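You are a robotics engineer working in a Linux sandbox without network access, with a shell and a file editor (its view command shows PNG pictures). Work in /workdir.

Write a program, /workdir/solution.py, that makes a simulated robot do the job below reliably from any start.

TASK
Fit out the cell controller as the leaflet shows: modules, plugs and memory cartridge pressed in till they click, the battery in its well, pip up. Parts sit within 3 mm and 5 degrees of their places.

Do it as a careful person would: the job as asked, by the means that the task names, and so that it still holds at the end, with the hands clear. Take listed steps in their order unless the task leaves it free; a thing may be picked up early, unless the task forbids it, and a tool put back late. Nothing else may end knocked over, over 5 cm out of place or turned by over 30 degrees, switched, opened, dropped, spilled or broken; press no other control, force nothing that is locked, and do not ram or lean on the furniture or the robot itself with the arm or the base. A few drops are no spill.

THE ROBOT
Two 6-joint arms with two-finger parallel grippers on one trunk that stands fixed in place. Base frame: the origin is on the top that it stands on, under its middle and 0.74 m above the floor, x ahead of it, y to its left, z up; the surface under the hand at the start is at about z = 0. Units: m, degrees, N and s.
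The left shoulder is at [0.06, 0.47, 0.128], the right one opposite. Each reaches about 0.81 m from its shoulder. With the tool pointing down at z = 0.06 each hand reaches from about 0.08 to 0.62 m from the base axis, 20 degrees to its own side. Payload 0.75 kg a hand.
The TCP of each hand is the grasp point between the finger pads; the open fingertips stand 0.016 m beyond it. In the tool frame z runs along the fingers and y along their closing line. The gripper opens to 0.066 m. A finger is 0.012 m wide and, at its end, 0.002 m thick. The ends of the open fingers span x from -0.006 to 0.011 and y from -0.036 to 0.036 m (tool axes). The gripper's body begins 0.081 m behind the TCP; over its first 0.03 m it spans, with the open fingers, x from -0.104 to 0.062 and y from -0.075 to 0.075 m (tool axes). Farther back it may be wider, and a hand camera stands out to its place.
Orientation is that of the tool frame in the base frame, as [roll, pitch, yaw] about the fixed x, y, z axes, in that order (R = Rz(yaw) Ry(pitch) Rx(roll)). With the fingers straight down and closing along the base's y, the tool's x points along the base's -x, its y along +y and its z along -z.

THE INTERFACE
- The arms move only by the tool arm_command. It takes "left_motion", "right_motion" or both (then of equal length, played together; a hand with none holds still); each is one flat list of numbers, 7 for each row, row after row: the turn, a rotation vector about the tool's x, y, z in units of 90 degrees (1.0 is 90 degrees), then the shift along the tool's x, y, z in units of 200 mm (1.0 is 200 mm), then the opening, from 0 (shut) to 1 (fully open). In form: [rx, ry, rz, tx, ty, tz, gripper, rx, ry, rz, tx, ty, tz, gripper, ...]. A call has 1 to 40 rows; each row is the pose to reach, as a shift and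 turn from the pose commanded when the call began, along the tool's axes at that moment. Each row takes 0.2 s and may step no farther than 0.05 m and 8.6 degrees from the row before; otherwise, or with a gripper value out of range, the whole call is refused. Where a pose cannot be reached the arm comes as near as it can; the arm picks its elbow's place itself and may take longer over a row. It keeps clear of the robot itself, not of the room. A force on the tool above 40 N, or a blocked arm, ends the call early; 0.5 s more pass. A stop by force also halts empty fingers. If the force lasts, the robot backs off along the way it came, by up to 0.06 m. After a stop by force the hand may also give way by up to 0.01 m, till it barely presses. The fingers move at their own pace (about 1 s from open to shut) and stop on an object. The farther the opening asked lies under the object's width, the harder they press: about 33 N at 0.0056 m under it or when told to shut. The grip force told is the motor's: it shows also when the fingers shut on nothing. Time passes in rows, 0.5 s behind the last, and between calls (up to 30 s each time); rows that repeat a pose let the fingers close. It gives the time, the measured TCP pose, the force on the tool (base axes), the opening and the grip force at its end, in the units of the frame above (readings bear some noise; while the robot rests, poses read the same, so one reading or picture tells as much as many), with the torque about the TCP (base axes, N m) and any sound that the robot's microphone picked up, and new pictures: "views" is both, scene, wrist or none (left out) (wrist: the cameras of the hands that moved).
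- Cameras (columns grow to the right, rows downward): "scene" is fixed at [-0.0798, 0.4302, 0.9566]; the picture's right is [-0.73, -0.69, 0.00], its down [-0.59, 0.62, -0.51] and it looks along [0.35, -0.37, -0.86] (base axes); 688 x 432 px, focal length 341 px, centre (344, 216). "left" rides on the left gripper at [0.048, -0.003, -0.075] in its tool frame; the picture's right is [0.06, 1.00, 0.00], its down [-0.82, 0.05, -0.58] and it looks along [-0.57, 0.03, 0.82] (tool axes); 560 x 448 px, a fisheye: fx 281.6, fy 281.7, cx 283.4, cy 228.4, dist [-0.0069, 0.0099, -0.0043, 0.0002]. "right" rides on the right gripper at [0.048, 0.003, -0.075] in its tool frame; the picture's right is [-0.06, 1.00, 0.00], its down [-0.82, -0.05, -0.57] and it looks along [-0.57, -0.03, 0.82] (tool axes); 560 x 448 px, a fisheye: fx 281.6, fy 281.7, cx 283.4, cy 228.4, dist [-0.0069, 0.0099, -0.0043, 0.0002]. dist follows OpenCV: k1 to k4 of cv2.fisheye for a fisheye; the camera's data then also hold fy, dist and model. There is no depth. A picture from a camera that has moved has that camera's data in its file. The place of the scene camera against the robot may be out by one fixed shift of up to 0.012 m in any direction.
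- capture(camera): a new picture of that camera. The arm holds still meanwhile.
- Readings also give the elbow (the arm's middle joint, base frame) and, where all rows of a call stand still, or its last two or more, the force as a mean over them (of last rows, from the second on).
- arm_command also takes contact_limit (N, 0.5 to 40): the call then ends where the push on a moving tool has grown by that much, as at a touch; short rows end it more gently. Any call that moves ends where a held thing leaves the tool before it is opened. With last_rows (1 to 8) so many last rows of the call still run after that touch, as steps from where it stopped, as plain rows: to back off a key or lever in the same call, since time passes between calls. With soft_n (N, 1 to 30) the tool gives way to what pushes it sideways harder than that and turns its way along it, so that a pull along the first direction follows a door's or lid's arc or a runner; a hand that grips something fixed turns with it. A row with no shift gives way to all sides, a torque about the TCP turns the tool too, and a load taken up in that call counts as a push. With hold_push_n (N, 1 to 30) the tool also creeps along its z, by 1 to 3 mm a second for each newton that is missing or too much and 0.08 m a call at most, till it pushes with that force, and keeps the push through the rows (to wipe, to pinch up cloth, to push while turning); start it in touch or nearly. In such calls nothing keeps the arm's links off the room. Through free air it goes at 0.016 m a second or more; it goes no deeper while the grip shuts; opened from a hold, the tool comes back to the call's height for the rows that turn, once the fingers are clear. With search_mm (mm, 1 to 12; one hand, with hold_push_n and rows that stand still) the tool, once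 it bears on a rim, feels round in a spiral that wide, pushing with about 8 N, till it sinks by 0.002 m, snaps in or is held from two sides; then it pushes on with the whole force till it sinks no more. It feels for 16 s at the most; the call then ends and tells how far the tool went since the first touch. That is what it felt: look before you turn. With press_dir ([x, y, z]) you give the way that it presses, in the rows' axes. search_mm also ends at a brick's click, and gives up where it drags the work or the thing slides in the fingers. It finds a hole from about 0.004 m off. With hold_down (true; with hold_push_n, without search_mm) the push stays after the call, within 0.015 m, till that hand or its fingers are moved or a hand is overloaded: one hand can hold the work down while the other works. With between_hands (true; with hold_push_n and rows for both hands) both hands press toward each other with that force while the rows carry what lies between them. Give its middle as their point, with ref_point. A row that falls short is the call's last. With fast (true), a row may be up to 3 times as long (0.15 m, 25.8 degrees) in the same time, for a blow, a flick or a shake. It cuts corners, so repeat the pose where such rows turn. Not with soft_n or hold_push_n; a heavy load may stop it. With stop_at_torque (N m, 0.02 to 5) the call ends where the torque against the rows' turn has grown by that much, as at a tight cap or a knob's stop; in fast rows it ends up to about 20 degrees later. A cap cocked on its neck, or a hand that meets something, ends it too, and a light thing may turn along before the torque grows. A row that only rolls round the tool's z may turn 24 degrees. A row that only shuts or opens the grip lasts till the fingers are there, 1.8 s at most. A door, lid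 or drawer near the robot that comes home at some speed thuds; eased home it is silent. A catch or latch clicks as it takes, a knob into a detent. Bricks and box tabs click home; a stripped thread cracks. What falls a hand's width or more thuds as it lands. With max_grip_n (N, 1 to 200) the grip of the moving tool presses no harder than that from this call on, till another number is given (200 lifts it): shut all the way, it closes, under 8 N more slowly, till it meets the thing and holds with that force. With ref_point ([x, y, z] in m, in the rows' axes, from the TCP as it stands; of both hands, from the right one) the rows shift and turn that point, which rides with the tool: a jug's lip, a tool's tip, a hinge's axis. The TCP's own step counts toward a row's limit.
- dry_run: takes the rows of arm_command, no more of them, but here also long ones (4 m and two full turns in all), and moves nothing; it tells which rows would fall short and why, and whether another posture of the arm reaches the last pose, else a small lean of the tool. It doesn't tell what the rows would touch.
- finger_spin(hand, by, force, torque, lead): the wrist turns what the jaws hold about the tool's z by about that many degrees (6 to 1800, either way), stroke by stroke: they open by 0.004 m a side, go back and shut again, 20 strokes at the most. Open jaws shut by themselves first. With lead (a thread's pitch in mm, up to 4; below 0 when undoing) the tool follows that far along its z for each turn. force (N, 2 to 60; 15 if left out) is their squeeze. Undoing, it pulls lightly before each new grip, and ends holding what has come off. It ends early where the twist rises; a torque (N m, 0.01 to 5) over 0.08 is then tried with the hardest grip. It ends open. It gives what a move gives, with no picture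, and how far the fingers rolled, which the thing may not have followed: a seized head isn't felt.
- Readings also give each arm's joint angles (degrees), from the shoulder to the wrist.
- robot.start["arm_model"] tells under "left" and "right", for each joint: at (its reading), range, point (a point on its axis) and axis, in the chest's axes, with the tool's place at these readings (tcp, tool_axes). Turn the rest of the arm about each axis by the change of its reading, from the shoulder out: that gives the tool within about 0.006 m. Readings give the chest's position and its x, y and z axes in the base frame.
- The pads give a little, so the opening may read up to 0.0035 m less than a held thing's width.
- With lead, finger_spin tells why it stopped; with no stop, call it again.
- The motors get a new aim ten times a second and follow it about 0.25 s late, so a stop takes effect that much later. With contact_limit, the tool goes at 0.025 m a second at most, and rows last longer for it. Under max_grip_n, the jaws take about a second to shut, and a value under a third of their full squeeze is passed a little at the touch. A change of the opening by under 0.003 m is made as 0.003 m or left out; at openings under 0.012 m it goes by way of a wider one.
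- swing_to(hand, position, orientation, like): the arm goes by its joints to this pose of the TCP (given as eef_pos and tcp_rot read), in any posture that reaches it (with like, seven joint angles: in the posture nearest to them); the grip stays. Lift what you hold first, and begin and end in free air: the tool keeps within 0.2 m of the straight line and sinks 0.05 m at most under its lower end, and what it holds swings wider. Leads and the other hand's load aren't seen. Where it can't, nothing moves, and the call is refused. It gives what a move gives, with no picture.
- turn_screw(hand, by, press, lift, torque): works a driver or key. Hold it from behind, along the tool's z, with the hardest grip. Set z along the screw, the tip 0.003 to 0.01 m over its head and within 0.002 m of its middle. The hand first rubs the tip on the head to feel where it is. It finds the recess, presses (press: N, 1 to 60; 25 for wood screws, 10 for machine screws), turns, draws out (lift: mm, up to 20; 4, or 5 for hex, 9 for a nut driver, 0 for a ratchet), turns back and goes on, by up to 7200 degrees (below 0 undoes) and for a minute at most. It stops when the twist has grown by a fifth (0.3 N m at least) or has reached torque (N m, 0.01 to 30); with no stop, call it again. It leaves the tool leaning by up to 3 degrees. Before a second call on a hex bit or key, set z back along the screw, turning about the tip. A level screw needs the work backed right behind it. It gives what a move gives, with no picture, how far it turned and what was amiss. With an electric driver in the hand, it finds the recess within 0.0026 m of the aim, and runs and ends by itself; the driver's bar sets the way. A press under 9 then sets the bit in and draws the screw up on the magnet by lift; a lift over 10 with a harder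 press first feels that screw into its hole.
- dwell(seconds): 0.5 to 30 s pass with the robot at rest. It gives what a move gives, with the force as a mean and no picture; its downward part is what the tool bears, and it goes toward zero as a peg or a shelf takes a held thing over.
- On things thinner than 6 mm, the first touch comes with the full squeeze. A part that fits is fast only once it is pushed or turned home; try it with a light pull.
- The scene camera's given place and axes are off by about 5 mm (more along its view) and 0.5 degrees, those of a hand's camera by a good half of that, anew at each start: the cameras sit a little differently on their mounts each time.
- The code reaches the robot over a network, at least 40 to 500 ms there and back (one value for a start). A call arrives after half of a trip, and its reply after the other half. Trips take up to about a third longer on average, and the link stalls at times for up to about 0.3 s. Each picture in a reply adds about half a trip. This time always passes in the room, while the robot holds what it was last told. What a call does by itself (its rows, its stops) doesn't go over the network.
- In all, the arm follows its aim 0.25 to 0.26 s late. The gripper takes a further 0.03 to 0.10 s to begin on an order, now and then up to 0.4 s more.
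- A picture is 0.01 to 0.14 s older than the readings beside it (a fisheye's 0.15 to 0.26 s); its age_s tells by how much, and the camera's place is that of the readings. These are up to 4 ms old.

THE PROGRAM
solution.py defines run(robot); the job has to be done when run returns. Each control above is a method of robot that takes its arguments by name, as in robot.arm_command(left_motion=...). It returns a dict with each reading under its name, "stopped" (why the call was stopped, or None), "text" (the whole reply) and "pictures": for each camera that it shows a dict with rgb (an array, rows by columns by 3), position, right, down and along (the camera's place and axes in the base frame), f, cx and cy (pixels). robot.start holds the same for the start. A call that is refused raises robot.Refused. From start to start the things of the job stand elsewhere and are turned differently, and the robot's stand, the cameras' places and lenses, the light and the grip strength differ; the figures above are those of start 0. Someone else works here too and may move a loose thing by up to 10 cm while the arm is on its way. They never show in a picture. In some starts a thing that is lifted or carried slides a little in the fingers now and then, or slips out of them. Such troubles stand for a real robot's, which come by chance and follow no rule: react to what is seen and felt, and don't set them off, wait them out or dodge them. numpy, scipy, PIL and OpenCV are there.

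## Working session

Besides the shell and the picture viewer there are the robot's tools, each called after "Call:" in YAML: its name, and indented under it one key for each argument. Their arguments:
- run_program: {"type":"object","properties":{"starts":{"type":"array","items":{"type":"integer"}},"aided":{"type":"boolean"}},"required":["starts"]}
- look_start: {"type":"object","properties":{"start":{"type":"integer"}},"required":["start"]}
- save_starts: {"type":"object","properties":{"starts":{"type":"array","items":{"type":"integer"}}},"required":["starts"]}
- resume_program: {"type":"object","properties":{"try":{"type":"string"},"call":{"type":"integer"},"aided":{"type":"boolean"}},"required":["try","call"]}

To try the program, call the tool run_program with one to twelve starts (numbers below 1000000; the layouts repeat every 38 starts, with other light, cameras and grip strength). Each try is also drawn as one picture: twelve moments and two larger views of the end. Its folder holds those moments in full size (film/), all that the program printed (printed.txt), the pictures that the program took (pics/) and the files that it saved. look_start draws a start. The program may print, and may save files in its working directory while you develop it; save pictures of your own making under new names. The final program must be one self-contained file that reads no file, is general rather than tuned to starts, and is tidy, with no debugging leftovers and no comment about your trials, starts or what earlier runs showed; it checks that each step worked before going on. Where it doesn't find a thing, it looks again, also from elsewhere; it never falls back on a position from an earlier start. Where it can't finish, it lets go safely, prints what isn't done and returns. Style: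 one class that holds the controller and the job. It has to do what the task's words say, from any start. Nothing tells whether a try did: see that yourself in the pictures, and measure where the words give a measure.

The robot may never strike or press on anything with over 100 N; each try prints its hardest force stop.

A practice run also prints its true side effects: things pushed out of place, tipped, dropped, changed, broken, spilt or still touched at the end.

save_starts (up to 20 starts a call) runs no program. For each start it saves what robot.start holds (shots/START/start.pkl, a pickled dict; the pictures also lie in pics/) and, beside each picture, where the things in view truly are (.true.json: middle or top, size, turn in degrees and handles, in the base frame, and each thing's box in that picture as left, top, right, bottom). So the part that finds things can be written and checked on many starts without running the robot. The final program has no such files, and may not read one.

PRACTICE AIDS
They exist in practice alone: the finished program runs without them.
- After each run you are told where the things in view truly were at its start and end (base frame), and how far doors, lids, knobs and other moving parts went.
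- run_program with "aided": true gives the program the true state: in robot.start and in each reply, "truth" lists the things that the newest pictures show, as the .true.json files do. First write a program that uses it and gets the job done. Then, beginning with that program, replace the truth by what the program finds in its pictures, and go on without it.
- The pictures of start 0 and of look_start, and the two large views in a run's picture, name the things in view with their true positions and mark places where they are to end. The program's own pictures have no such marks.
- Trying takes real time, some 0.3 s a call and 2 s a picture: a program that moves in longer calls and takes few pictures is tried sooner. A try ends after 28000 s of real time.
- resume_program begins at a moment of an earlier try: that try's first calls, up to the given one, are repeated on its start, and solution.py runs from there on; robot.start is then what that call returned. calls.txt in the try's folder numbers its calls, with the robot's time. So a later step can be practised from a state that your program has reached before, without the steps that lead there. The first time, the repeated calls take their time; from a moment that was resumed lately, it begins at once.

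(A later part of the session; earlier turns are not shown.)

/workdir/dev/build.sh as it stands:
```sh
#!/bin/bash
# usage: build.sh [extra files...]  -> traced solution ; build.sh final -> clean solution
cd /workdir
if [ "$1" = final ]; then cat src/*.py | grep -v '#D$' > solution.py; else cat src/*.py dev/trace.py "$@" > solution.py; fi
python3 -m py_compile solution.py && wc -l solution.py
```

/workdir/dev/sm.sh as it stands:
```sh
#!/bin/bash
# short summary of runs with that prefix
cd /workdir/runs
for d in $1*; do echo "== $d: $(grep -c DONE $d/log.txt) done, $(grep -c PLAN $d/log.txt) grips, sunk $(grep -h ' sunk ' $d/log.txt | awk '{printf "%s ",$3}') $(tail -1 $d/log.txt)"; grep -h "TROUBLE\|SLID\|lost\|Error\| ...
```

```bash
cd /workdir; awk '$1>=700 && $1<=975' runs/029_start188/log.txt | grep -v "seat\|grip 0\|miss\|caught\|down\|shut\|closed" | cut -c1-150 | head -70
```

```text
700 sits 0.76 [-0.48  0.21 -1.67] match 0.25
700 DONE blue terminal plug err [1.3 0.9 0.2] tilt 0/1 t=1625
702 inspect 1.63 3.5 red terminal plug err [1.3 1.2 0. ] tilt 90/90 
704 PLAN red terminal plug right tilt 35 [ 0.382 -0.222] [ 0.287 -0.248  0.01 ] 1 False
705 hover 0.79 0.73 red terminal plug err [1.8 1.2 0. ] tilt 90/90 
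710 set 0.0 [-2.02  0.6  -0.86  0.19 -0.08  0.14] lag 2.1
714 PLAN red terminal plug right tilt 0 [ 0.286 -0.248] [ 0.29  -0.103  0.072] 1 True
715 hover 0.78 0.73 red terminal plug err [ 0.9 -0.   0. ] tilt 0/0 
726 sunk -3.4 [-0.7, -0.9, 22.0]
726 push 3 11.4 [-0.7, -0.9, 22.0] False
731 sunk -2.9 [-1.4, -2.5, 17.0]
731 push 3 10.9 [-1.4, -2.5, 17.0] False
736 sunk -2.4 [0.4, 0.7, 17.2]
736 push 3 10.4 [0.4, 0.7, 17.2] False
742 sunk -2.8 [-1.0, -1.5, 18.2]
742 push 3 10.8 [-1.0, -1.5, 18.2] False
748 sunk -3.2 [-1.5, -2.6, 19.8]
748 push 3 11.2 [-1.5, -2.6, 19.8] False
756 sunk -3.0 [-1.3, -2.7, 19.5]
756 push 3 11.0 [-1.3, -2.7, 19.5] False
761 sunk -3.3 [-0.2, 1.2, 18.9]
761 push 3 11.3 [-0.2, 1.2, 18.9] False
766 set 0.0 [-0.36 -0.42 -3.73  0.3  -0.17 -0.21] lag 3.7
768 TROUBLE red terminal plug it does not go in
771 inspect 1.57 4.3 red terminal plug err [1.  0.9 0. ] tilt 0/0 
773 PLAN red terminal plug right tilt 0 [ 0.286 -0.251] [ 0.29  -0.103  0.072] 1 True
774 hover 0.77 0.80 red terminal plug err [1.9 0.3 0. ] tilt 0/0 
784 sunk -3.2 [-1.3, -2.7, 17.9]
784 push 3 11.2 [-1.3, -2.7, 17.9] False
791 sunk -3.2 [-3.7, -3.1, 17.7]
791 push 3 11.2 [-3.7, -3.1, 17.7] False
800 sunk -4.2 [-2.0, -0.7, 20.9]
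800 push 3 12.2 [-2.0, -0.7, 20.9] False
810 sunk -3.9 [-2.9, -2.2, 20.3]
810 push 3 11.9 [-2.9, -2.2, 20.3] False
817 sunk -4.0 [-1.1, -1.3, 19.7]
817 push 3 12.0 [-1.1, -1.3, 19.7] False
823 TROUBLE red terminal plug it has slid in the fingers
827 set 4.9395 [-1.01  0.45 -5.15 -0.23 -0.03  0.07] lag 0.2
828 set 0.0 [-1.31  0.88 -4.07 -0.39  0.23  0.25] lag 4.1
834 inspect 1.53 3.9 red terminal plug err [2.  0.3 0. ] tilt 0/0 
836 PLAN red terminal plug right tilt 0 [ 0.288 -0.255] [ 0.29  -0.103  0.072] 1 True
837 hover 0.75 0.78 red terminal plug err [2.3 1.3 0. ] tilt 0/0 
850 sunk -3.0 [-1.1, -1.3, 18.2]
850 push 3 11.0 [-1.1, -1.3, 18.2] False
857 sunk -2.4 [0.1, 2.2, 16.8]
857 push 3 10.4 [0.1, 2.2, 16.8] False
867 sunk -2.9 [-1.3, -1.6, 18.0]
867 push 3 10.9 [-1.3, -1.6, 18.0] False
874 sunk -2.2 [-1.5, -1.6, 18.2]
874 push 3 10.2 [-1.5, -1.6, 18.2] False
879 sunk -2.5 [-0.5, 0.8, 17.4]
879 push 3 10.5 [-0.5, 0.8, 17.4] False
888 sunk -2.6 [-1.0, -2.0, 18.6]
888 push 3 10.6 [-1.0, -2.0, 18.6] False
895 sunk -1.8 [-1.9, -2.4, 17.4]
895 push 3 9.8 [-1.9, -2.4, 17.4] False
900 set 0.0 [ 1.43  1.08 -1.27  0.18 -0.12 -0.21] lag 1.3
902 TROUBLE red terminal plug it does not go in
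905 inspect 1.55 4.6 red terminal plug err [2.2 0.7 0. ] tilt 0/0 
907 PLAN red terminal plug right tilt 0 [ 0.288 -0.256] [ 0.29  -0.103  0.072] 1 True
908 hover 0.75 0.79 red terminal plug err [ 1.5 -0.3  0. ] tilt 0/0 
919 sunk -1.9 [-2.5, -2.2, 18.0]
919 push 3 9.9 [-2.5, -2.2, 18.0] False
928 sunk -1.5 [-3.1, -1.5, 18.4]
928 push 3 9.5 [-3.1, -1.5, 18.4] False
934 sunk -1.1 [-2.2, -1.9, 18.1]
934 push 3 9.1 [-2.2, -1.9, 18.1] False
945 sunk -1.8 [-2.0, -2.6, 19.1]
945 push 3 9.8 [-2.0, -2.6, 19.1] False
```

```bash
cd /workdir; dev/build.sh
```

```text
1964 solution.py
```

Call:
run_program:
  starts: [225,226,227,228,231,234,237,240,243,246,249,252]
  aided: true

```text
start 225: the program ran to its end; ended at 1400 s after 598 calls; force stops 0; side effects: none; picture: runs/030_start225/film.png
truly, at the start (base frame, m): backup battery middle [0.135, 0.154, 0.013], turned 49.0 degrees; power module middle [0.251, 0.106, 0.022], turned -77.0 degrees; processor module middle [-0.015, 0.122, 0.022], turned -26.0 degrees; input module middle [0.066, 0.283, 0.013], turned -26.0 degrees; output module middle [0.246, -0.067, 0.013], turned 145.0 degrees; analogue module middle [0.19, -0.251, 0.013], turned 21.0 degrees; safety module middle [-0.005, -0.168, 0.013], turned 88.0 degrees; blue terminal plug middle [0.228, -0.165, 0.007], turned 170.0 degrees; red terminal plug middle [0.366, -0.282, 0.007], turned -64.0 degrees; green terminal plug middle [0.204, -0.367, 0.007], turned 36.0 degrees; yellow terminal plug middle [0.043, -0.255, 0.007], turned 177.0 degrees; orange supply plug middle [0.167, 0.299, 0.007], turned 112.0 degrees; memory cartridge middle [0.092, 0.209, 0.006], turned 5.0 degrees; leaflet middle [0.408, -0.009, 0.133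], turned -92.0 degrees
truly, at the end (base frame, m): backup battery middle [0.138, 0.007, 0.075], turned 50.0 degrees; power module middle [0.145, 0.067, 0.041], turned -90.0 degrees; processor module middle [0.145, 0.018, 0.041], turned -90.0 degrees; input module middle [0.145, -0.023, 0.041], turned -90.0 degrees; output module middle [0.145, -0.053, 0.041], turned -90.0 degrees; analogue module middle [0.145, -0.084, 0.041], turned -90.0 degrees; safety module middle [0.145, -0.115, 0.041], turned -90.0 degrees; blue terminal plug middle [0.139, -0.023, 0.072], turned -90.0 degrees; red terminal plug middle [0.139, -0.054, 0.072], turned -90.0 degrees; green terminal plug middle [0.139, -0.085, 0.072], turned -90.0 degrees; yellow terminal plug middle [0.139, -0.116, 0.072], turned -90.0 degrees; orange supply plug middle [0.137, 0.067, 0.072], turned -89.0 degrees; memory cartridge middle [0.138, 0.028, 0.075], turned -90.0 degrees
All parts are fitted.

start 226: the program ran to its end; ended at 1566 s after 636 calls; force stops 0; side effects: none; picture: runs/030_start226/film.png
truly, at the start (base frame, m): backup battery middle [0.21, 0.307, 0.013], turned 39.0 degrees; power module middle [0.358, 0.119, 0.022], turned -133.0 degrees; processor module middle [0.238, 0.166, 0.022], turned -109.0 degrees; input module middle [0.187, 0.039, 0.013], turned -48.0 degrees; output module middle [0.207, -0.523, 0.013], turned -131.0 degrees; analogue module middle [0.251, -0.378, 0.013], turned -92.0 degrees; safety module middle [0.144, -0.129, 0.013], turned -162.0 degrees; blue terminal plug middle [0.51, -0.375, 0.007], turned 29.0 degrees; red terminal plug middle [0.381, -0.223, 0.007], turned -114.0 degrees; green terminal plug middle [0.161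, -0.219, 0.007], turned 179.0 degrees; yellow terminal plug middle [0.374, -0.014, 0.007], turned 25.0 degrees; orange supply plug middle [0.203, -0.064, 0.007], turned 52.0 degrees; memory cartridge middle [0.395, -0.099, 0.006], turned -167.0 degrees; leaflet middle [0.598, 0.057, 0.133], turned -83.0 degrees
truly, at the end (base frame, m): backup battery middle [0.288, -0.043, 0.075], turned 38.0 degrees; power module middle [0.295, 0.016, 0.041], turned -90.0 degrees; processor module middle [0.295, -0.032, 0.041], turned -90.0 degrees; input module middle [0.295, -0.073, 0.041], turned -90.0 degrees; output module middle [0.295, -0.104, 0.041], turned -90.0 degrees; analogue module middle [0.295, -0.135, 0.041], turned -90.0 degrees; safety module middle [0.295, -0.166, 0.041], turned -90.0 degrees; blue terminal plug middle [0.289, -0.073, 0.072], turned -90.0 degrees; red terminal plug middle [0.289, -0.104, 0.072], turned -90.0 degrees; green terminal plug middle [0.289, -0.135, 0.072], turned -90.0 degrees; yellow terminal plug middle [0.289, -0.166, 0.072], turned -89.0 degrees; orange supply plug middle [0.287, 0.016, 0.072], turned -90.0 degrees; memory cartridge middle [0.288, -0.022, 0.075], turned -90.0 degrees
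All parts are fitted.

start 227: the program ran to its end; ended at 1409 s after 597 calls; force stops 0; side effects: none; picture: runs/030_start227/film.png
truly, at the start (base frame, m): backup battery middle [0.242, 0.321, 0.013], turned 161.0 degrees; power module middle [0.455, 0.478, 0.022], turned -167.0 degrees; processor module middle [0.155, 0.098, 0.022], turned 119.0 degrees; input module middle [0.41, 0.048, 0.013], turned -43.0 degrees; output module middle [0.15, -0.025, 0.013], turned -155.0 degrees; analogue module middle [0.222, -0.345, 0.013], turned 22.0 degrees; safety module middle [0.414, -0.128, 0.013], turned -80.0 degrees; blue terminal plug middle [0.419, -0.293, 0.007], turned -154.0 degrees; red terminal plug middle [0.426, -0.057, 0.007], turned 117.0 degrees; green terminal plug middle [0.441, -0.199, 0.007], turned -165.0 degrees; yellow terminal plug middle [0.58, -0.268, 0.007], turned -149.0 degrees; orange supply plug middle [0.305, 0.254, 0.007], turned 42.0 degrees; memory cartridge middle [0.367, 0.122, 0.006], turned -145.0 degrees; leaflet middle [0.6, 0.127, 0.133], turned -89.0 degrees
truly, at the end (base frame, m): backup battery middle [0.288, 0.057, 0.075], turned 131.0 degrees; power module middle [0.295, 0.117, 0.041], turned -90.0 degrees; processor module middle [0.295, 0.068, 0.041], turned -89.0 degrees; input module middle [0.295, 0.028, 0.041], turned -89.0 degrees; output module middle [0.295, -0.004, 0.041], turned -90.0 degrees; analogue module middle [0.295, -0.034, 0.041], turned -90.0 degrees; safety module middle [0.295, -0.065, 0.041], turned -90.0 degrees; blue terminal plug middle [0.289, 0.027, 0.072], turned -90.0 degrees; red terminal plug middle [0.289, -0.004, 0.073], turned -90.0 degrees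; green terminal plug middle [0.289, -0.034, 0.072], turned -90.0 degrees; yellow terminal plug middle [0.289, -0.065, 0.072], turned -90.0 degrees; orange supply plug middle [0.287, 0.116, 0.072], turned -90.0 degrees; memory cartridge middle [0.288, 0.078, 0.075], turned -90.0 degrees
All parts are fitted.

start 228: the program ran to its end; ended at 1599 s after 662 calls; force stops 0; side effects: none; picture: runs/030_start228/film.png
truly, at the start (base frame, m): power module middle [0.181, 0.007, 0.022], turned -87.0 degrees; processor module middle [0.365, 0.306, 0.022], turned -152.0 degrees; input module middle [0.076, 0.302, 0.013], turned -165.0 degrees; output module middle [0.178, -0.238, 0.013], turned -92.0 degrees; analogue module middle [0.196, -0.329, 0.013], turned 157.0 degrees; safety module middle [0.431, -0.408, 0.013], turned -116.0 degrees; blue terminal plug middle [0.389, -0.287, 0.007], turned 132.0 degrees; red terminal plug middle [0.312, -0.299, 0.007], turned 101.0 degrees; green terminal plug middle [0.329, -0.358, 0.007], turned 161.0 degrees; yellow terminal plug middle [0.54, -0.245, 0.007], turned 106.0 degrees; orange supply plug middle [0.242, 0.211, 0.007], turned 87.0 degrees; memory cartridge middle [0.304, 0.217, 0.006], turned 34.0 degrees; leaflet middle [0.556, 0.091, 0.133], turned -86.0 degrees
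truly, at the end (base frame, m): backup battery middle [0.288, 0.057, 0.075], turned 96.0 degrees; power module middle [0.295, 0.117, 0.041], turned -90.0 degrees; processor module middle [0.295, 0.068, 0.041], turned -90.0 degrees; input module middle [0.295, 0.028, 0.041], turned -90.0 degrees; output module middle [0.295, -0.003, 0.041], turned -90.0 degrees; analogue module middle [0.295, -0.034, 0.041], turned -90.0 degrees; safety module middle [0.295, -0.065, 0.041], turned -90.0 degrees; blue terminal plug middle [0.289, 0.028, 0.072], turned -90.0 degrees; red terminal plug middle [0.289, -0.003, 0.072], turned -89.0 degrees; green terminal plug middle [0.289, -0.034, 0.072], turned -90.0 degrees; yellow terminal plug middle [0.289, -0.065, 0.072], turned -90.0 degrees; orange supply plug middle [0.287, 0.117, 0.072], turned -90.0 degrees; memory cartridge middle [0.288, 0.078, 0.075], turned -90.0 degrees
All parts are fitted.

start 231: the program ran to its end; ended at 1379 s after 624 calls; force stops 0; side effects: none; picture: runs/030_start231/film.png
truly, at the start (base frame, m): backup battery middle [0.381, 0.391, 0.013], turned -153.0 degrees; power module middle [0.279, 0.297, 0.022], turned 109.0 degrees; processor module middle [0.093, -0.086, 0.022], turned 22.0 degrees; input module middle [0.164, 0.03, 0.013], turned 102.0 degrees; output module middle [0.142, -0.341, 0.013], turned 12.0 degrees; analogue module middle [0.301, -0.401, 0.013], turned -29.0 degrees; safety module middle [0.191, -0.088, 0.013], turned -107.0 degrees; blue terminal plug middle [0.39, -0.132, 0.007], turned 126.0 degrees; red terminal plug middle [0.225, -0.304, 0.007], turned 95.0 degrees; green terminal plug middle [0.563, -0.405, 0.007], turned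 51.0 degrees; yellow terminal plug middle [0.436, -0.432, 0.007], turned -150.0 degrees; orange supply plug middle [0.386, 0.021, 0.007], turned 123.0 degrees; memory cartridge middle [0.304, 0.208, 0.006], turned -65.0 degrees; leaflet middle [0.554, 0.01, 0.133], turned -86.0 degrees
truly, at the end (base frame, m): backup battery middle [0.288, -0.042, 0.075], turned -160.0 degrees; power module middle [0.295, 0.017, 0.041], turned -90.0 degrees; processor module middle [0.295, -0.032, 0.041], turned -91.0 degrees; input module middle [0.295, -0.072, 0.041], turned -90.0 degrees; output module middle [0.295, -0.103, 0.041], turned -90.0 degrees; analogue module middle [0.295, -0.134, 0.041], turned -90.0 degrees; safety module middle [0.295, -0.165, 0.041], turned -90.0 degrees; blue terminal plug middle [0.289, -0.073, 0.072], turned -90.0 degrees; red terminal plug middle [0.289, -0.103, 0.072], turned -89.0 degrees; green terminal plug middle [0.289, -0.134, 0.072], turned -90.0 degrees; yellow terminal plug middle [0.289, -0.166, 0.072], turned -90.0 degrees; orange supply plug middle [0.287, 0.017, 0.072], turned -90.0 degrees; memory cartridge middle [0.288, -0.022, 0.075], turned -90.0 degrees
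All parts are fitted.

start 234: the program ran to its end; ended at 1560 s after 615 calls; force stops 0; side effects: none; picture: runs/030_start234/film.png
truly, at the start (base frame, m): backup battery middle [0.152, 0.271, 0.013], turned 20.0 degrees; power module middle [0.221, 0.402, 0.022], turned -61.0 degrees; processor module middle [0.071, 0.286, 0.022], turned -12.0 degrees; input module middle [0.31, 0.434, 0.013], turned -75.0 degrees; output module middle [0.119, -0.28, 0.013], turned 67.0 degrees; analogue module middle [0.001, -0.128, 0.013], turned 157.0 degrees; safety module middle [0.265, 0.027, 0.013], turned 157.0 degrees; blue terminal plug middle [0.273, -0.142, 0.007], turned 117.0 degrees; red terminal plug middle [0.212, -0.231, 0.007], turned -65.0 degrees; green terminal plug middle [0.306, -0.212, 0.007], turned 19.0 degrees; yellow terminal plug middle [0.159, -0.137, 0.007], turned -140.0 degrees; orange supply plug middle [0.142, 0.34, 0.007], turned -138.0 degrees; memory cartridge middle [0.274, 0.205, 0.006], turned -8.0 degrees; leaflet middle [0.457, 0.168, 0.133], turned -95.0 degrees
truly, at the end (base frame, m): backup battery middle [0.138, 0.107, 0.075], turned -10.0 degrees; power module middle [0.145, 0.166, 0.041], turned -90.0 degrees; processor module middle [0.145, 0.118, 0.041], turned -90.0 degrees; input module middle [0.145, 0.078, 0.041], turned -90.0 degrees; output module middle [0.145, 0.046, 0.041], turned -90.0 degrees; analogue module middle [0.145, 0.016, 0.041], turned -90.0 degrees; safety module middle [0.145, -0.016, 0.041], turned -90.0 degrees; blue terminal plug middle [0.139, 0.078, 0.073], turned -90.0 degrees; red terminal plug middle [0.139, 0.046, 0.072], turned -90.0 degrees; green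 terminal plug middle [0.139, 0.016, 0.073], turned -90.0 degrees; yellow terminal plug middle [0.139, -0.016, 0.072], turned -90.0 degrees; orange supply plug middle [0.137, 0.167, 0.072], turned -90.0 degrees; memory cartridge middle [0.138, 0.128, 0.075], turned -90.0 degrees; leaflet middle [0.457, 0.168, 0.133], turned -95.0 degrees
All parts are fitted.

start 237: the program ran to its end; ended at 1340 s after 627 calls; force stops 2, the hardest at 40 N; side effects: none; picture: runs/030_start237/film.png
truly, at the start (base frame, m): backup battery middle [0.467, 0.135, 0.013], turned -82.0 degrees; power module middle [0.383, 0.469, 0.022], turned 62.0 degrees; processor module middle [0.147, 0.314, 0.022], turned -168.0 degrees; input module middle [0.277, 0.249, 0.013], turned 15.0 degrees; output module middle [0.23, -0.27, 0.013], turned 170.0 degrees; analogue module middle [0.426, -0.425, 0.013], turned 72.0 degrees; safety module middle [0.166, -0.178, 0.013], turned 96.0 degrees; blue terminal plug middle [0.214, -0.351, 0.007], turned -22.0 degrees; red terminal plug middle [0.428, -0.307, 0.007], turned 93.0 degrees; green terminal plug middle [0.429, -0.195, 0.007], turned 178.0 degrees; yellow terminal plug middle [0.151, -0.048, 0.007], turned 95.0 degrees; orange supply plug middle [0.453, 0.025, 0.007], turned -175.0 degrees; memory cartridge middle [0.401, -0.001, 0.006], turned 72.0 degrees; leaflet middle [0.614, 0.043, 0.133], turned -85.0 degrees
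truly, at the end (base frame, m): backup battery middle [0.288, 0.057, 0.075], turned 9.0 degrees; power module middle [0.295, 0.116, 0.041], turned -90.0 degrees; processor module middle [0.295, 0.068, 0.041], turned -90.0 degrees; input module middle [0.295, 0.028, 0.041], turned -90.0 degrees; output module middle [0.295, -0.003, 0.041], turned -90.0 degrees; analogue module middle [0.295, -0.035, 0.041], turned -90.0 degrees; safety module middle [0.295, -0.066, 0.041], turned -90.0 degrees; blue terminal plug middle [0.289, 0.028, 0.072], turned -90.0 degrees; red terminal plug middle [0.289, -0.003, 0.073], turned -90.0 degrees; green terminal plug middle [0.289, -0.035, 0.072], turned -90.0 degrees; yellow terminal plug middle [0.289, -0.066, 0.072], turned -90.0 degrees; orange supply plug middle [0.287, 0.116, 0.072], turned -90.0 degrees; memory cartridge middle [0.288, 0.078, 0.075], turned -89.0 degrees
All parts are fitted.

start 240: the program ran to its end; ended at 1436 s after 637 calls; force stops 0; side effects: none; picture: runs/030_start240/film.png
truly, at the start (base frame, m): backup battery middle [0.407, 0.358, 0.013], turned -41.0 degrees; power module middle [0.376, 0.076, 0.022], turned 144.0 degrees; processor module middle [0.169, 0.278, 0.022], turned -17.0 degrees; input module middle [0.382, 0.229, 0.013], turned 102.0 degrees; output module middle [0.221, -0.254, 0.013], turned -85.0 degrees; analogue module middle [0.508, -0.254, 0.013], turned 69.0 degrees; safety module middle [0.138, -0.082, 0.013], turned -99.0 degrees; blue terminal plug middle [0.117, 0.013, 0.007], turned -27.0 degrees; red terminal plug middle [0.022, -0.34, 0.007], turned 30.0 degrees; green terminal plug middle [0.357, -0.012, 0.007], turned -103.0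 degrees; yellow terminal plug middle [0.112, -0.225, 0.007], turned -6.0 degrees; orange supply plug middle [0.263, 0.221, 0.007], turned -29.0 degrees; memory cartridge middle [0.133, 0.096, 0.006], turned -58.0 degrees; leaflet middle [0.548, 0.052, 0.133], turned -88.0 degrees
truly, at the end (base frame, m): backup battery middle [0.238, 0.057, 0.075], turned -47.0 degrees; power module middle [0.245, 0.117, 0.041], turned -90.0 degrees; processor module middle [0.245, 0.067, 0.041], turned -90.0 degrees; input module middle [0.245, 0.027, 0.041], turned -90.0 degrees; output module middle [0.245, -0.003, 0.041], turned -90.0 degrees; analogue module middle [0.245, -0.035, 0.041], turned -90.0 degrees; safety module middle [0.245, -0.066, 0.041], turned -90.0 degrees; blue terminal plug middle [0.239, 0.027, 0.072], turned -90.0 degrees; red terminal plug middle [0.239, -0.004, 0.072], turned -90.0 degrees; green terminal plug middle [0.239, -0.035, 0.072], turned -89.0 degrees; yellow terminal plug middle [0.239, -0.066, 0.072], turned -90.0 degrees; orange supply plug middle [0.237, 0.117, 0.072], turned -90.0 degrees; memory cartridge middle [0.238, 0.077, 0.075], turned -90.0 degrees
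All parts are fitted.

start 243: the program ran to its end; ended at 1268 s after 609 calls; force stops 0; side effects: none; picture: runs/030_start243/film.png
truly, at the start (base frame, m): backup battery middle [0.219, 0.321, 0.013], turned -116.0 degrees; power module middle [0.388, 0.368, 0.022], turned 161.0 degrees; processor module middle [0.178, 0.083, 0.022], turned -12.0 degrees; input module middle [0.44, 0.185, 0.013], turned -16.0 degrees; output module middle [0.306, -0.498, 0.013], turned -134.0 degrees; analogue module middle [0.364, -0.387, 0.013], turned -104.0 degrees; safety module middle [0.399, -0.205, 0.013], turned 32.0 degrees; blue terminal plug middle [0.172, -0.38, 0.007], turned -66.0 degrees; red terminal plug middle [0.163, -0.213, 0.007], turned -4.0 degrees; green terminal plug middle [0.271, -0.392, 0.007], turned -112.0 degrees; yellow terminal plug middle [0.446, -0.34, 0.007], turned -134.0 degrees; orange supply plug middle [0.333, 0.124, 0.007], turned 177.0 degrees; memory cartridge middle [0.417, 0.089, 0.006], turned 172.0 degrees; leaflet middle [0.616, -0.113, 0.133], turned -101.0 degrees
truly, at the end (base frame, m): backup battery middle [0.288, -0.043, 0.075], turned -57.0 degrees; power module middle [0.295, 0.017, 0.041], turned -90.0 degrees; processor module middle [0.295, -0.032, 0.041], turned -90.0 degrees; input module middle [0.295, -0.072, 0.041], turned -90.0 degrees; output module middle [0.295, -0.103, 0.041], turned -90.0 degrees; analogue module middle [0.295, -0.134, 0.041], turned -90.0 degrees; safety module middle [0.295, -0.165, 0.041], turned -90.0 degrees; blue terminal plug middle [0.289, -0.072, 0.072], turned -90.0 degrees; red terminal plug middle [0.289, -0.104, 0.072], turned -90.0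 degrees; green terminal plug middle [0.289, -0.135, 0.072], turned -90.0 degrees; yellow terminal plug middle [0.289, -0.165, 0.072], turned -90.0 degrees; orange supply plug middle [0.287, 0.017, 0.072], turned -90.0 degrees; memory cartridge middle [0.288, -0.022, 0.075], turned -90.0 degrees
All parts are fitted.

start 246: the program ran to its end; ended at 1546 s after 599 calls; force stops 0; side effects: none; picture: runs/030_start246/film.png
truly, at the start (base frame, m): backup battery middle [0.179, -0.066, 0.013], turned -7.0 degrees; power module middle [0.382, 0.254, 0.022], turned 28.0 degrees; processor module middle [0.391, 0.11, 0.022], turned -135.0 degrees; input module middle [0.266, 0.277, 0.013], turned -158.0 degrees; output module middle [0.059, -0.276, 0.013], turned 73.0 degrees; analogue module middle [0.14, -0.157, 0.013], turned -172.0 degrees; safety module middle [0.384, -0.159, 0.013], turned -172.0 degrees; blue terminal plug middle [0.418, -0.24, 0.007], turned 96.0 degrees; red terminal plug middle [0.383, -0.291, 0.007], turned -115.0 degrees; green terminal plug middle [0.298, -0.311, 0.007], turned -114.0 degrees; yellow terminal plug middle [0.195, 0.122, 0.007], turned -8.0 degrees; orange supply plug middle [0.307, 0.349, 0.007], turned -25.0 degrees; memory cartridge middle [0.15, 0.35, 0.006], turned -153.0 degrees; leaflet middle [0.62, 0.036, 0.133], turned -101.0 degrees
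truly, at the end (base frame, m): backup battery middle [0.288, 0.057, 0.075], turned 8.0 degrees; power module middle [0.295, 0.117, 0.041], turned -90.0 degrees; processor module middle [0.295, 0.067, 0.041], turned -90.0 degrees; input module middle [0.295, 0.027, 0.041], turned -90.0 degrees; output module middle [0.295, -0.004, 0.041], turned -90.0 degrees; analogue module middle [0.295, -0.035, 0.041], turned -90.0 degrees; safety module middle [0.295, -0.066, 0.041], turned -90.0 degrees; blue terminal plug middle [0.289, 0.027, 0.072], turned -90.0 degrees; red terminal plug middle [0.289, -0.004, 0.072], turned -90.0 degrees; green terminal plug middle [0.289, -0.035, 0.072], turned -90.0 degrees; yellow terminal plug middle [0.289, -0.066, 0.072], turned -90.0 degrees; orange supply plug middle [0.287, 0.116, 0.072], turned -90.0 degrees; memory cartridge middle [0.288, 0.077, 0.075], turned -90.0 degrees
All parts are fitted.

start 249: the program ran to its end; ended at 1901 s after 965 calls; force stops 11, the hardest at 43 N; side effects: none; picture: runs/030_start249/film.png
truly, at the start (base frame, m): backup battery middle [0.079, 0.045, 0.013], turned 137.0 degrees; power module middle [0.141, 0.207, 0.022], turned -81.0 degrees; processor module middle [0.072, 0.326, 0.022], turned -85.0 degrees; input module middle [0.282, 0.246, 0.013], turned -29.0 degrees; output module middle [0.286, -0.246, 0.013], turned -19.0 degrees; analogue module middle [0.438, -0.419, 0.013], turned -113.0 degrees; safety module middle [0.366, 0.006, 0.013], turned 63.0 degrees; blue terminal plug middle [0.348, -0.111, 0.007], turned 44.0 degrees; red terminal plug middle [0.148, 0.008, 0.007], turned 13.0 degrees; green terminal plug middle [0.183, -0.243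, 0.007], turned -12.0 degrees; yellow terminal plug middle [0.154, -0.301, 0.007], turned 62.0 degrees; orange supply plug middle [0.394, 0.09, 0.007], turned 138.0 degrees; memory cartridge middle [0.156, 0.351, 0.006], turned 98.0 degrees; leaflet middle [0.568, 0.022, 0.133], turned -80.0 degrees
truly, at the end (base frame, m): backup battery middle [0.238, 0.008, 0.075], turned -12.0 degrees; power module middle [0.245, 0.067, 0.041], turned -90.0 degrees; processor module middle [0.245, 0.017, 0.041], turned -90.0 degrees; input module middle [0.245, -0.022, 0.041], turned -90.0 degrees; output module middle [0.245, -0.054, 0.041], turned -90.0 degrees; analogue module middle [0.245, -0.085, 0.041], turned -90.0 degrees; safety module middle [0.245, -0.116, 0.041], turned -90.0 degrees; blue terminal plug middle [0.239, -0.022, 0.073], turned -90.0 degrees; red terminal plug middle [0.239, -0.054, 0.072], turned -90.0 degrees; green terminal plug middle [0.239, -0.085, 0.072], turned -90.0 degrees; yellow terminal plug middle [0.239, -0.116, 0.072], turned -90.0 degrees; orange supply plug middle [0.237, 0.067, 0.072], turned -90.0 degrees; memory cartridge middle [0.238, 0.027, 0.075], turned -90.0 degrees
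All parts are fitted.

start 252: the program ran to its end; ended at 1668 s after 663 calls; force stops 0; side effects: none; picture: runs/030_start252/film.png
truly, at the start (base frame, m): backup battery middle [0.352, 0.371, 0.013], turned -69.0 degrees; power module middle [0.212, 0.548, 0.022], turned 47.0 degrees; processor module middle [0.354, 0.481, 0.022], turned 174.0 degrees; input module middle [0.143, 0.336, 0.013], turned 12.0 degrees; output module middle [0.3, -0.02, 0.013], turned 100.0 degrees; analogue module middle [0.02, -0.108, 0.013], turned 47.0 degrees; safety module middle [0.329, -0.128, 0.013], turned 49.0 degrees; blue terminal plug middle [0.066, -0.267, 0.007], turned -8.0 degrees; red terminal plug middle [0.331, 0.057, 0.007], turned 63.0 degrees; green terminal plug middle [0.144, -0.143, 0.007], turned 42.0 degrees; yellow terminal plug middle [0.134, -0.275, 0.007], turned 37.0 degrees; orange supply plug middle [0.288, 0.258, 0.007], turned 65.0 degrees; memory cartridge middle [0.047, 0.161, 0.006], turned 50.0 degrees; leaflet middle [0.484, 0.181, 0.133], turned -92.0 degrees
truly, at the end (base frame, m): backup battery middle [0.188, 0.107, 0.075], turned -10.0 degrees; power module middle [0.195, 0.167, 0.041], turned -90.0 degrees; processor module middle [0.195, 0.117, 0.041], turned -90.0 degrees; input module middle [0.195, 0.078, 0.041], turned -90.0 degrees; output module middle [0.195, 0.047, 0.041], turned -89.0 degrees; analogue module middle [0.195, 0.015, 0.041], turned -90.0 degrees; safety module middle [0.195, -0.016, 0.041], turned -90.0 degrees; blue terminal plug middle [0.189, 0.078, 0.072], turned -90.0 degrees; red terminal plug middle [0.189, 0.047, 0.072], turned -90.0 degrees; green terminal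 plug middle [0.189, 0.015, 0.072], turned -90.0 degrees; yellow terminal plug middle [0.189, -0.016, 0.072], turned -90.0 degrees; orange supply plug middle [0.187, 0.166, 0.072], turned -90.0 degrees; memory cartridge middle [0.188, 0.127, 0.075], turned -91.0 degrees; leaflet middle [0.484, 0.181, 0.133], turned -92.0 degrees
All parts are fitted.
```

```bash
cd /workdir; dev/sm.sh 030 110 14 | cut -c1-200
```

```text
== 030_start225: 13 done, 30 grips, sunk 2.0 2.9 2.6 2.6 2.3 3.0 2.2 2.1 1.5 2.8 2.2 2.2  598 END t=1400 cpu=118
90 lost processor module [-0.01   0.124  0.022]
== 030_start226: 13 done, 32 grips, sunk 3.3 1.8 2.9 1.8 3.1 3.9 2.8 3.1 2.7 2.9 2.7 2.4  636 END t=1566 cpu=131
108 grip 0.31 0.22 SLID [ 5.  -0.   9.1] err [ 2.8  2.9 -0.5] tilt 9/3
== 030_start227: 13 done, 32 grips, sunk 2.8 2.5 1.6 2.1 2.5 2.0 2.9 2.8 2.4 1.4 2.2 2.9  597 END t=1408 cpu=114
58 lost power module [0.45  0.479 0.022]
== 030_start228: 13 done, 32 grips, sunk 0.8 2.7 2.4 2.3 2.3 2.6 2.0 1.7 1.8 3.1 2.1 1.9  662 END t=1599 cpu=137
85 grip 0.51 0.06 SLID [ 0.5  0.1 21.9] err [1.9 3.7 0.1] tilt 2/1
85 TROUBLE power module it has slid in the fingers
87 grip 0.39 0.26 SLID [ 0.5  0.1 22. ] err [ 1.6  2.  -0.5] tilt 1/1
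188 grip 0.40 0.24 SLID [ 4.   0.1 12.6] err [ 1.2  0.8 -0.4] tilt 1/1
264 lost analogue module [ 0.199 -0.328  0.013]
264 TROUBLE analogue module something has been moved
277 grip 0.26 0.45 SLID [ 3.6  0.2 10.7] err [ 0.9  0.6 -0.2] tilt 2/2
== 030_start231: 13 done, 32 grips, sunk 2.4 2.0 2.4 3.0 2.6 3.4 2.1 2.2 3.7 2.3 3.0 2.7  624 END t=1379 cpu=131
337 lost backup battery [ 0.201 -0.064  0.013]
337 TROUBLE backup battery something has been moved
== 030_start234: 13 done, 32 grips, sunk 3.6 3.4 3.8 2.0 2.8 3.2 2.2 2.8 2.4 3.9 1.8 3.6  615 END t=1560 cpu=122
== 030_start237: 13 done, 29 grips, sunk 2.5 2.0 3.6 2.1 3.3 1.9 2.4 0.7 0.5 3.7 2.0 2.4 3.3 1.4  627 END t=1340 cpu=109
60 lost power module [0.381 0.472 0.022]
60 TROUBLE power module something has been moved
411    !! arm_command stops so far: 1, the hardest at 40 N | stopped in row 2 (left hand): the force on the to
428    !! arm_command stops so far: 2, the hardest at 40 N | stopped in row 2 (left hand): the force on the to
== 030_start240: 13 done, 32 grips, sunk 2.1 4.3 1.8 1.1 2.2 3.0 2.5 2.5 2.5 1.9 1.6 2.4  637 END t=1436 cpu=115
== 030_start243: 13 done, 31 grips, sunk 2.9 2.5 2.5 2.7 2.7 2.8 2.8 2.5 1.9 2.3 2.9 2.0  609 END t=1268 cpu=130
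== 030_start246: 13 done, 29 grips, sunk 2.3 2.9 2.1 1.7 2.0 2.9 1.6 2.4 0.7 1.9 2.9 2.2 2.2  599 END t=1546 cpu=104
72 grip 0.39 0.24 SLID [ 2.1  0.2 24.6] err [-4.   0.4 -1. ] tilt 1/1
72 TROUBLE power module it has slid in the fingers
74 grip 0.43 0.27 SLID [ 2.2  0.2 24.5] err [-3.5  0.6  0.8] tilt 1/1
== 030_start249: 13 done, 39 grips, sunk 2.4 3.5 2.4 2.8 2.8 3.1 1.8 2.5 2.0 1.0 0.2 2.0 2.9 2.6 2.0 3.5 3.2 2.1 1.7 0.5 2.2 1.6 3.1 1.8 1.9 3.7 2.2  965 END t=1901 cpu=225
270    !! arm_command stopped in row 6 (right hand): the held thing left the tool; the commanded pose is now t
270 TROUBLE safety module stopped in row 6 (right hand): the held thing left the tool; the commanded pose is n
271 lost safety module [ 0.346 -0.208  0.059]
316    !! arm_command stops so far: 1, the hardest at 40 N | stopped in row 2 (right hand): the force on the t
348    !! arm_command stops so far: 2, the hardest at 40 N | stopped in row 2 (right hand): the force on the t
364    !! arm_command stops so far: 3, the hardest at 40 N | stopped in row 2 (right hand): the force on the t
381    !! arm_command stops so far: 4, the hardest at 40 N | stopped in row 2 (right hand): the force on the t
384 grip 0.43 0.15 SLID [ 2.1  0.1 17.6] err [-0.3 -3.  -1.1] tilt 4/4
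384 TROUBLE safety module it has slid in the fingers
387 grip 0.44 0.12 SLID [ 1.9  0.  17.8] err [-1.1 -2.7 -0.9] tilt 5/5
424    !! arm_command stops so far: 5, the hardest at 43 N | stopped in row 2 (right hand): the force on the t
448 lost safety module [ 0.245 -0.118  0.041]
448 TROUBLE safety module it has not gone home
466 grip 0.44 0.05 SLID [ 0.  -0.1 12.1] err [-0.9 -2.4 -0.5] tilt 3/5
== 030_start252: 13 done, 35 grips, sunk 2.5 3.5 3.4 2.5 3.7 1.8 2.9 2.6 2.1 2.1 2.0 1.7  663 END t=1668 cpu=127
64 grip 0.43 0.30 SLID [ 2.6  0.2 11. ] err [-0.5  0.6 -0.1] tilt 0/0
106 grip 0.39 0.27 SLID [ 1.   0.2 11.9] err [-1.2 -0.4 -0.7] tilt 88/88
176 grip 0.34 0.25 SLID [ 1.4  0.2 24.8] err [-1.7 -0.4  0.5] tilt 3/3
176 TROUBLE input module it has slid in the fingers
179 grip 0.38 0.21 SLID [ 1.5  0.2 24.8] err [-3.1 -1.   0.2] tilt 3/3
296 TROUBLE safety module something is in the way
299 grip 0.34 0.13 SLID [ 0.8 -0.5 13.1] err [-1.1 -0.4 -0.3] tilt 90/86
382 lost orange supply plug [0.286 0.257 0.007]
382 TROUBLE orange supply plug something has been moved
```

```bash
cd /workdir; python3 - <<'E'
import re
for r in ('249','237'):
    seq=[]
    for m in open('runs/030_start%s/log.txt'%r):
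        w=m.split()
        if len(w)<2: continue
        if w[1]=='push': seq.append(w[2]+':'+w[3]+'/'+w[-2].strip(']')+('*' if w[-1]=='True' else ''))
        if w[1]=='sunk': seq.append('|sunk'+w[2])
        if w[1]=='felt': seq.append('|felt'+w[2])
        if w[1]=='!!' and 'limit' in m: seq.append('STOP')
        if w[1] in('DONE','TROUBLE'):
            if r=='249' or 'STOP' in seq: print(w[0],' '.join(w[1:4]),' '.join(seq))
            seq=[]
E
```

```text
89 DONE power module |sunk2.4 3:5.9/11.5 6:4.3/12.9 10:4.2/15.0 14:4.1/13.6 18:2.2/12.5* 22:1.1/17.5*
132 DONE processor module |sunk3.5 3:4.1/14.5 6:3.9/12.8 10:3.9/15.6 14:3.7/12.9 18:3.3/17.4 22:-0.2/16.0* 26:-0.2/22.2*
176 DONE input module |sunk2.4 3:4.9/12.4 6:4.6/9.3 10:4.3/14.5 14:3.8/11.8 18:3.6/14.4 22:0.8/17.3* 26:0.1/18.9*
217 DONE output module |sunk2.8 3:5.3/9.3 6:5.2/11.7 10:4.6/12.7 14:4.6/15.3 18:4.3/17.2 22:0.5/17.9* 26:0.5/23.1*
251 DONE analogue module |sunk2.8 3:5.7/9.7 6:5.3/11.6 10:5.0/14.7 14:4.4/13.8 18:3.8/15.9 22:0.4/14.8* 26:0.4/22.0*
270 TROUBLE safety module 
384 TROUBLE safety module |sunk3.1 3:6.9/17.2 6:6.7/20.5 10:6.7/19.6 14:6.7/22.6 18:6.7/24.6 22:6.5/27.1 26:6.5/31.0 30:6.3/33.8 34:6.2/37.0 STOP 38:6.2/1.2 |sunk1.8 3:7.4/20.2 |sunk2.5 3:7.5/21.1 |sunk2.0 3:6.9/17.3 6:6.9/14.8 10:6.9/17.1 14:6.9/15.7 18:6.9/20.3 22:6.8/28.8 26:6.8/26.5 30:6.8/31.6 34:6.8/34.0 STOP 38:6.8/0.5 |sunk1.0 3:8.7/21.5 6:6.9/20.3 10:6.5/19.2 14:6.5/21.9 18:6.5/25.4 22:6.5/29.4 26:6.4/33.0 30:6.4/37.7 STOP 34:6.4/1.0 |sunk0.2 3:8.7/20.7 6:8.1/21.6 10:8.1/21.5 14:8.1/21.1 18:8.0/21.2 22:8.0/24.3 26:8.0/31.5 30:8.0/33.8 34:8.0/38.3 STOP 38:8.0/1.4
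448 TROUBLE safety module |sunk2.0 3:7.4/20.9 |sunk2.9 3:7.1/18.7 6:7.1/19.5 10:6.6/18.3 14:6.6/22.3 18:6.6/24.7 22:6.5/27.8 26:6.5/33.1 30:6.5/34.1 34:6.5/37.9 38:6.3/40.9 42:5.9/45.7 46:5.7/46.6 50:4.5/47.9 STOP 54:-3.5/-0.5 |felt8.6 |felt9.4
591 TROUBLE safety module |sunk2.6 3:7.1/19.9 6:6.9/20.2 10:6.9/22.0 14:6.9/23.9 18:6.9/27.2 22:6.7/30.6 26:6.7/32.2 30:6.7/36.7 STOP 34:6.7/1.5 |sunk2.0 3:7.5/19.0 |sunk3.5 3:6.6/20.1 6:6.0/19.2 10:6.0/20.0 14:6.0/23.7 18:6.0/25.7 22:6.0/25.2 26:5.4/28.5 STOP 30:5.6/1.8 |sunk3.2 3:6.3/15.3 6:6.3/16.9 10:6.2/21.5 14:6.2/21.3 18:6.2/24.9 22:6.2/27.6 26:6.2/31.7 30:6.2/36.0 34:6.2/38.5 STOP 38:6.2/0.7 |sunk2.1 3:7.4/15.9 6:7.2/18.4 10:6.8/17.2 14:6.8/22.4 18:6.8/26.0 22:6.8/27.7 26:6.8/32.8 30:6.8/37.2 STOP 34:6.8/1.6 |sunk1.7 3:7.0/17.6 6:7.0/14.4 10:7.0/20.0 14:6.9/19.9 18:6.9/21.0 22:6.9/23.5 26:6.9/28.1 30:6.9/31.8 34:6.9/35.1 38:6.9/37.7 STOP 42:6.9/0.7 |sunk0.5 3:7.3/20.0 6:6.7/21.1 10:6.7/18.7 14:6.7/22.2 18:6.7/25.8 22:6.7/28.5 26:6.7/29.9 30:6.7/36.0 STOP 34:6.7/1.2
625 DONE safety module |sunk2.2 3:6.2/14.5 6:5.3/15.3 10:5.0/14.8 14:4.9/16.9 18:4.9/19.9 22:4.9/21.5 26:4.5/24.3 30:0.5/22.2* 34:0.0/24.7*
664 DONE backup battery 
720 DONE orange supply |sunk1.6 3:5.2/13.6 6:3.9/14.7 10:3.9/13.7 14:3.9/15.9 18:3.9/18.7 22:3.3/22.1 26:-0.0/25.1* 30:-0.0/27.7*
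764 DONE memory cartridge |sunk3.1 3:3.7/13.1 6:3.7/11.4 10:3.2/11.9 14:2.9/16.8 18:2.8/15.7 22:2.4/21.1 26:1.8/22.7 30:1.7/26.7 34:-1.3/27.6*
817 DONE blue terminal |sunk1.8 3:4.4/4.0 6:3.9/8.7 10:3.9/9.3 14:3.7/11.2 18:3.6/13.9 22:2.6/18.4 26:2.0/20.0 30:2.0/23.2 34:-0.4/25.2 38:-0.7/27.1*
865 DONE red terminal |sunk1.9 3:4.5/9.1 6:4.5/9.7 10:4.5/10.3 14:4.1/13.5 18:3.9/12.7 22:2.9/18.4 26:2.2/21.4 30:-0.8/21.5* 34:-1.3/26.1*
873 TROUBLE green terminal 
916 DONE green terminal |sunk3.7 3:2.9/8.1 6:2.3/10.8 10:2.3/14.3 14:2.4/12.1 18:1.6/14.2 22:-1.1/16.1* 26:-1.8/16.7*
963 DONE yellow terminal |sunk2.2 3:4.4/14.1 6:4.4/14.0 10:4.3/15.5 14:4.1/14.6 18:3.2/15.2 22:2.6/19.3 26:2.4/24.9 30:2.3/26.2 34:-1.2/29.1*
446 DONE memory cartridge |sunk0.7 3:6.7/15.1 6:6.6/13.6 10:6.6/15.9 14:6.0/14.1 18:5.7/20.6 22:5.6/22.8 26:5.5/28.0 30:5.5/30.4 34:5.5/33.0 38:5.5/37.5 STOP 42:5.2/-1.4 |sunk0.5 3:6.8/14.8 6:6.8/17.6 10:6.8/17.8 14:6.8/14.5 18:6.8/17.9 22:6.8/21.9 26:6.8/27.1 30:6.8/31.5 34:6.8/33.3 STOP 38:6.8/-0.6 |sunk3.7 3:3.2/11.0 6:2.6/12.5 10:2.6/10.8 14:2.4/12.2 18:1.9/14.5 22:1.7/18.1 26:-1.7/15.6* 30:-1.8/21.3*
```

```bash
cd /workdir; awk '$1>=255 && $1<=612' runs/030_start249/log.txt | grep "PLAN\|letter\|hunt\|TROUBLE\|hover\|inspect" | cut -c1-140; grep -h lettering runs/02[4-9]*/log.txt runs/030*/log.txt | awk '{print $3}' | sort -n | tr '\n' ' ' | cut -c1-900
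```

```text
255 PLAN safety module right tilt 0 [0.367 0.001] [ 0.351 -0.209  0.013] 0 False
256 hover 0.78 0.89 safety module err [ 1.1 -2.9  0. ] tilt 90/90 
265 PLAN safety module right tilt 35 [ 0.352 -0.208] [ 0.291 -0.204  0.029] 1 False
267 hover 0.78 0.79 safety module err [-0.3 -3.9  0. ] tilt 90/90 
270 TROUBLE safety module stopped in row 6 (right hand): the held thing left the tool; the commanded pose is now the measured one
282 hunt 1.73 0.73 safety module err [-0.9 -4.5 -1.5] tilt 90/90 
284 inspect 1.56 25.5 safety module err [-0.2 -4.2  0. ] tilt 90/90 
286 PLAN safety module right tilt 35 [ 0.361 -0.2  ] [ 0.323 -0.201  0.029] 1 False
287 hover 0.87 0.79 safety module err [ 0.5 -3.9  0. ] tilt 90/90 
296 PLAN safety module right tilt 0 [ 0.322 -0.201] [ 0.245 -0.118  0.041] 1 True
297 hover 0.82 0.75 safety module err [-2.8 -3.   0. ] tilt 0/0 
297 lettering -0.21
384 TROUBLE safety module it has slid in the fingers
392 inspect 1.48 10.0 safety module err [-1.6 -4.  -0. ] tilt 0/0 
394 PLAN safety module right tilt 0 [ 0.318 -0.198] [ 0.245 -0.118  0.041] 1 True
395 hover 0.74 0.73 safety module err [-0.7 -4.  -0. ] tilt 0/0 
395 lettering -0.01
448 TROUBLE safety module it has not gone home
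458 hunt 1.07 0.71 safety module err [ 0.6 -1.7 -0.3] tilt 4/4 
460 PLAN safety module right tilt 20 [ 0.246 -0.115] [ 0.251 -0.202  0.029] 1 False
461 hover 0.77 safety module err [-0.5 -2.1 -0.4] tilt 3/4 
475 inspect 1.38 6.7 safety module err [ 0.8 -1.5 -0. ] tilt 0/0 
477 PLAN safety module right tilt -0 [ 0.257 -0.198] [ 0.245 -0.118  0.041] 1 True
478 hover 0.62 0.75 safety module err [-1.5 -3.5 -0. ] tilt 0/0 
478 lettering 0.04
591 TROUBLE safety module it does not go in
594 inspect 0.77 2.2 safety module err [ 2.4 -0.6 -0. ] tilt 0/0 
596 inspect 1.45 0.0 safety module err [-1.9 -2.3 -0. ] tilt 0/0 
598 inspect 1.27 6.1 safety module err [-1.8 -2.6 -0. ] tilt 0/0 
600 PLAN safety module right tilt 0 [ 0.252 -0.202] [ 0.245 -0.118  0.041] 1 True
601 hover 0.60 0.72 safety module err [-0.8 -1.8 -0. ] tilt 0/0 
601 lettering 0.10
-2.14 -2.02 -1.94 -1.72 -1.66 -1.43 -1.34 -1.30 -1.28 -1.05 -1.05 -1.01 -1.00 -0.97 -0.79 -0.75 -0.70 -0.54 -0.47 -0.28 -0.21 -0.11 -0.07 -0.01 -0.01 0.03 0.04 0.04 0.05 0.06 0.08 0.10 0.12 0.13 0.13 0.14 0.14 0.20 0.23 0.24 0.27 0.28 0.29 0.30 0.31 0.32 0.38 0.38 0.40 0.41 0.47 0.47 0.49 0.50 0.51 0.51 0.51 0.52 0.52 0.54 0.55 0.55 0.55 0.57 0.60 0.60 0.60 0.60 0.61 0.61 0.63 0.63 0.63 0.64 0.65 0.65 0.66 0.66 0.67 0.70 0.70 0.71 0.71 0.71 0.71 0.71 0.71 0.72 0.72 0.72 0.73 0.74 0.75 0.75 0.75 0.76 0.76 0.77 0.77 0.77 0.77 0.77 0.79 0.79 0.80 0.81 0.81 0.81 0.82 0.82 0.83 0.84 0.84 0.85 0.86 0.86 0.86 0.86 0.87 0.87 0.88 0.88 0.88 0.88 0.89 0.89 0.89 0.89 0.90 0.90 0.90 0.90 0.91 0.91 0.91 0.91 0.92 0.92 0.92 0.92 0.93 0.94 0.94 0.94 0.94 0.95 0.95 0.95 0.95 0.95 0.96 0.97 0.97 0.97 0.99 1.00 1.00 1.00 1.00 1.00 1.00 1.00 1.00 1.01 1.01 1.02 1.02 1.03 1.03 1.03 1.03 1.04 1.04 1.04 1.04 
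```

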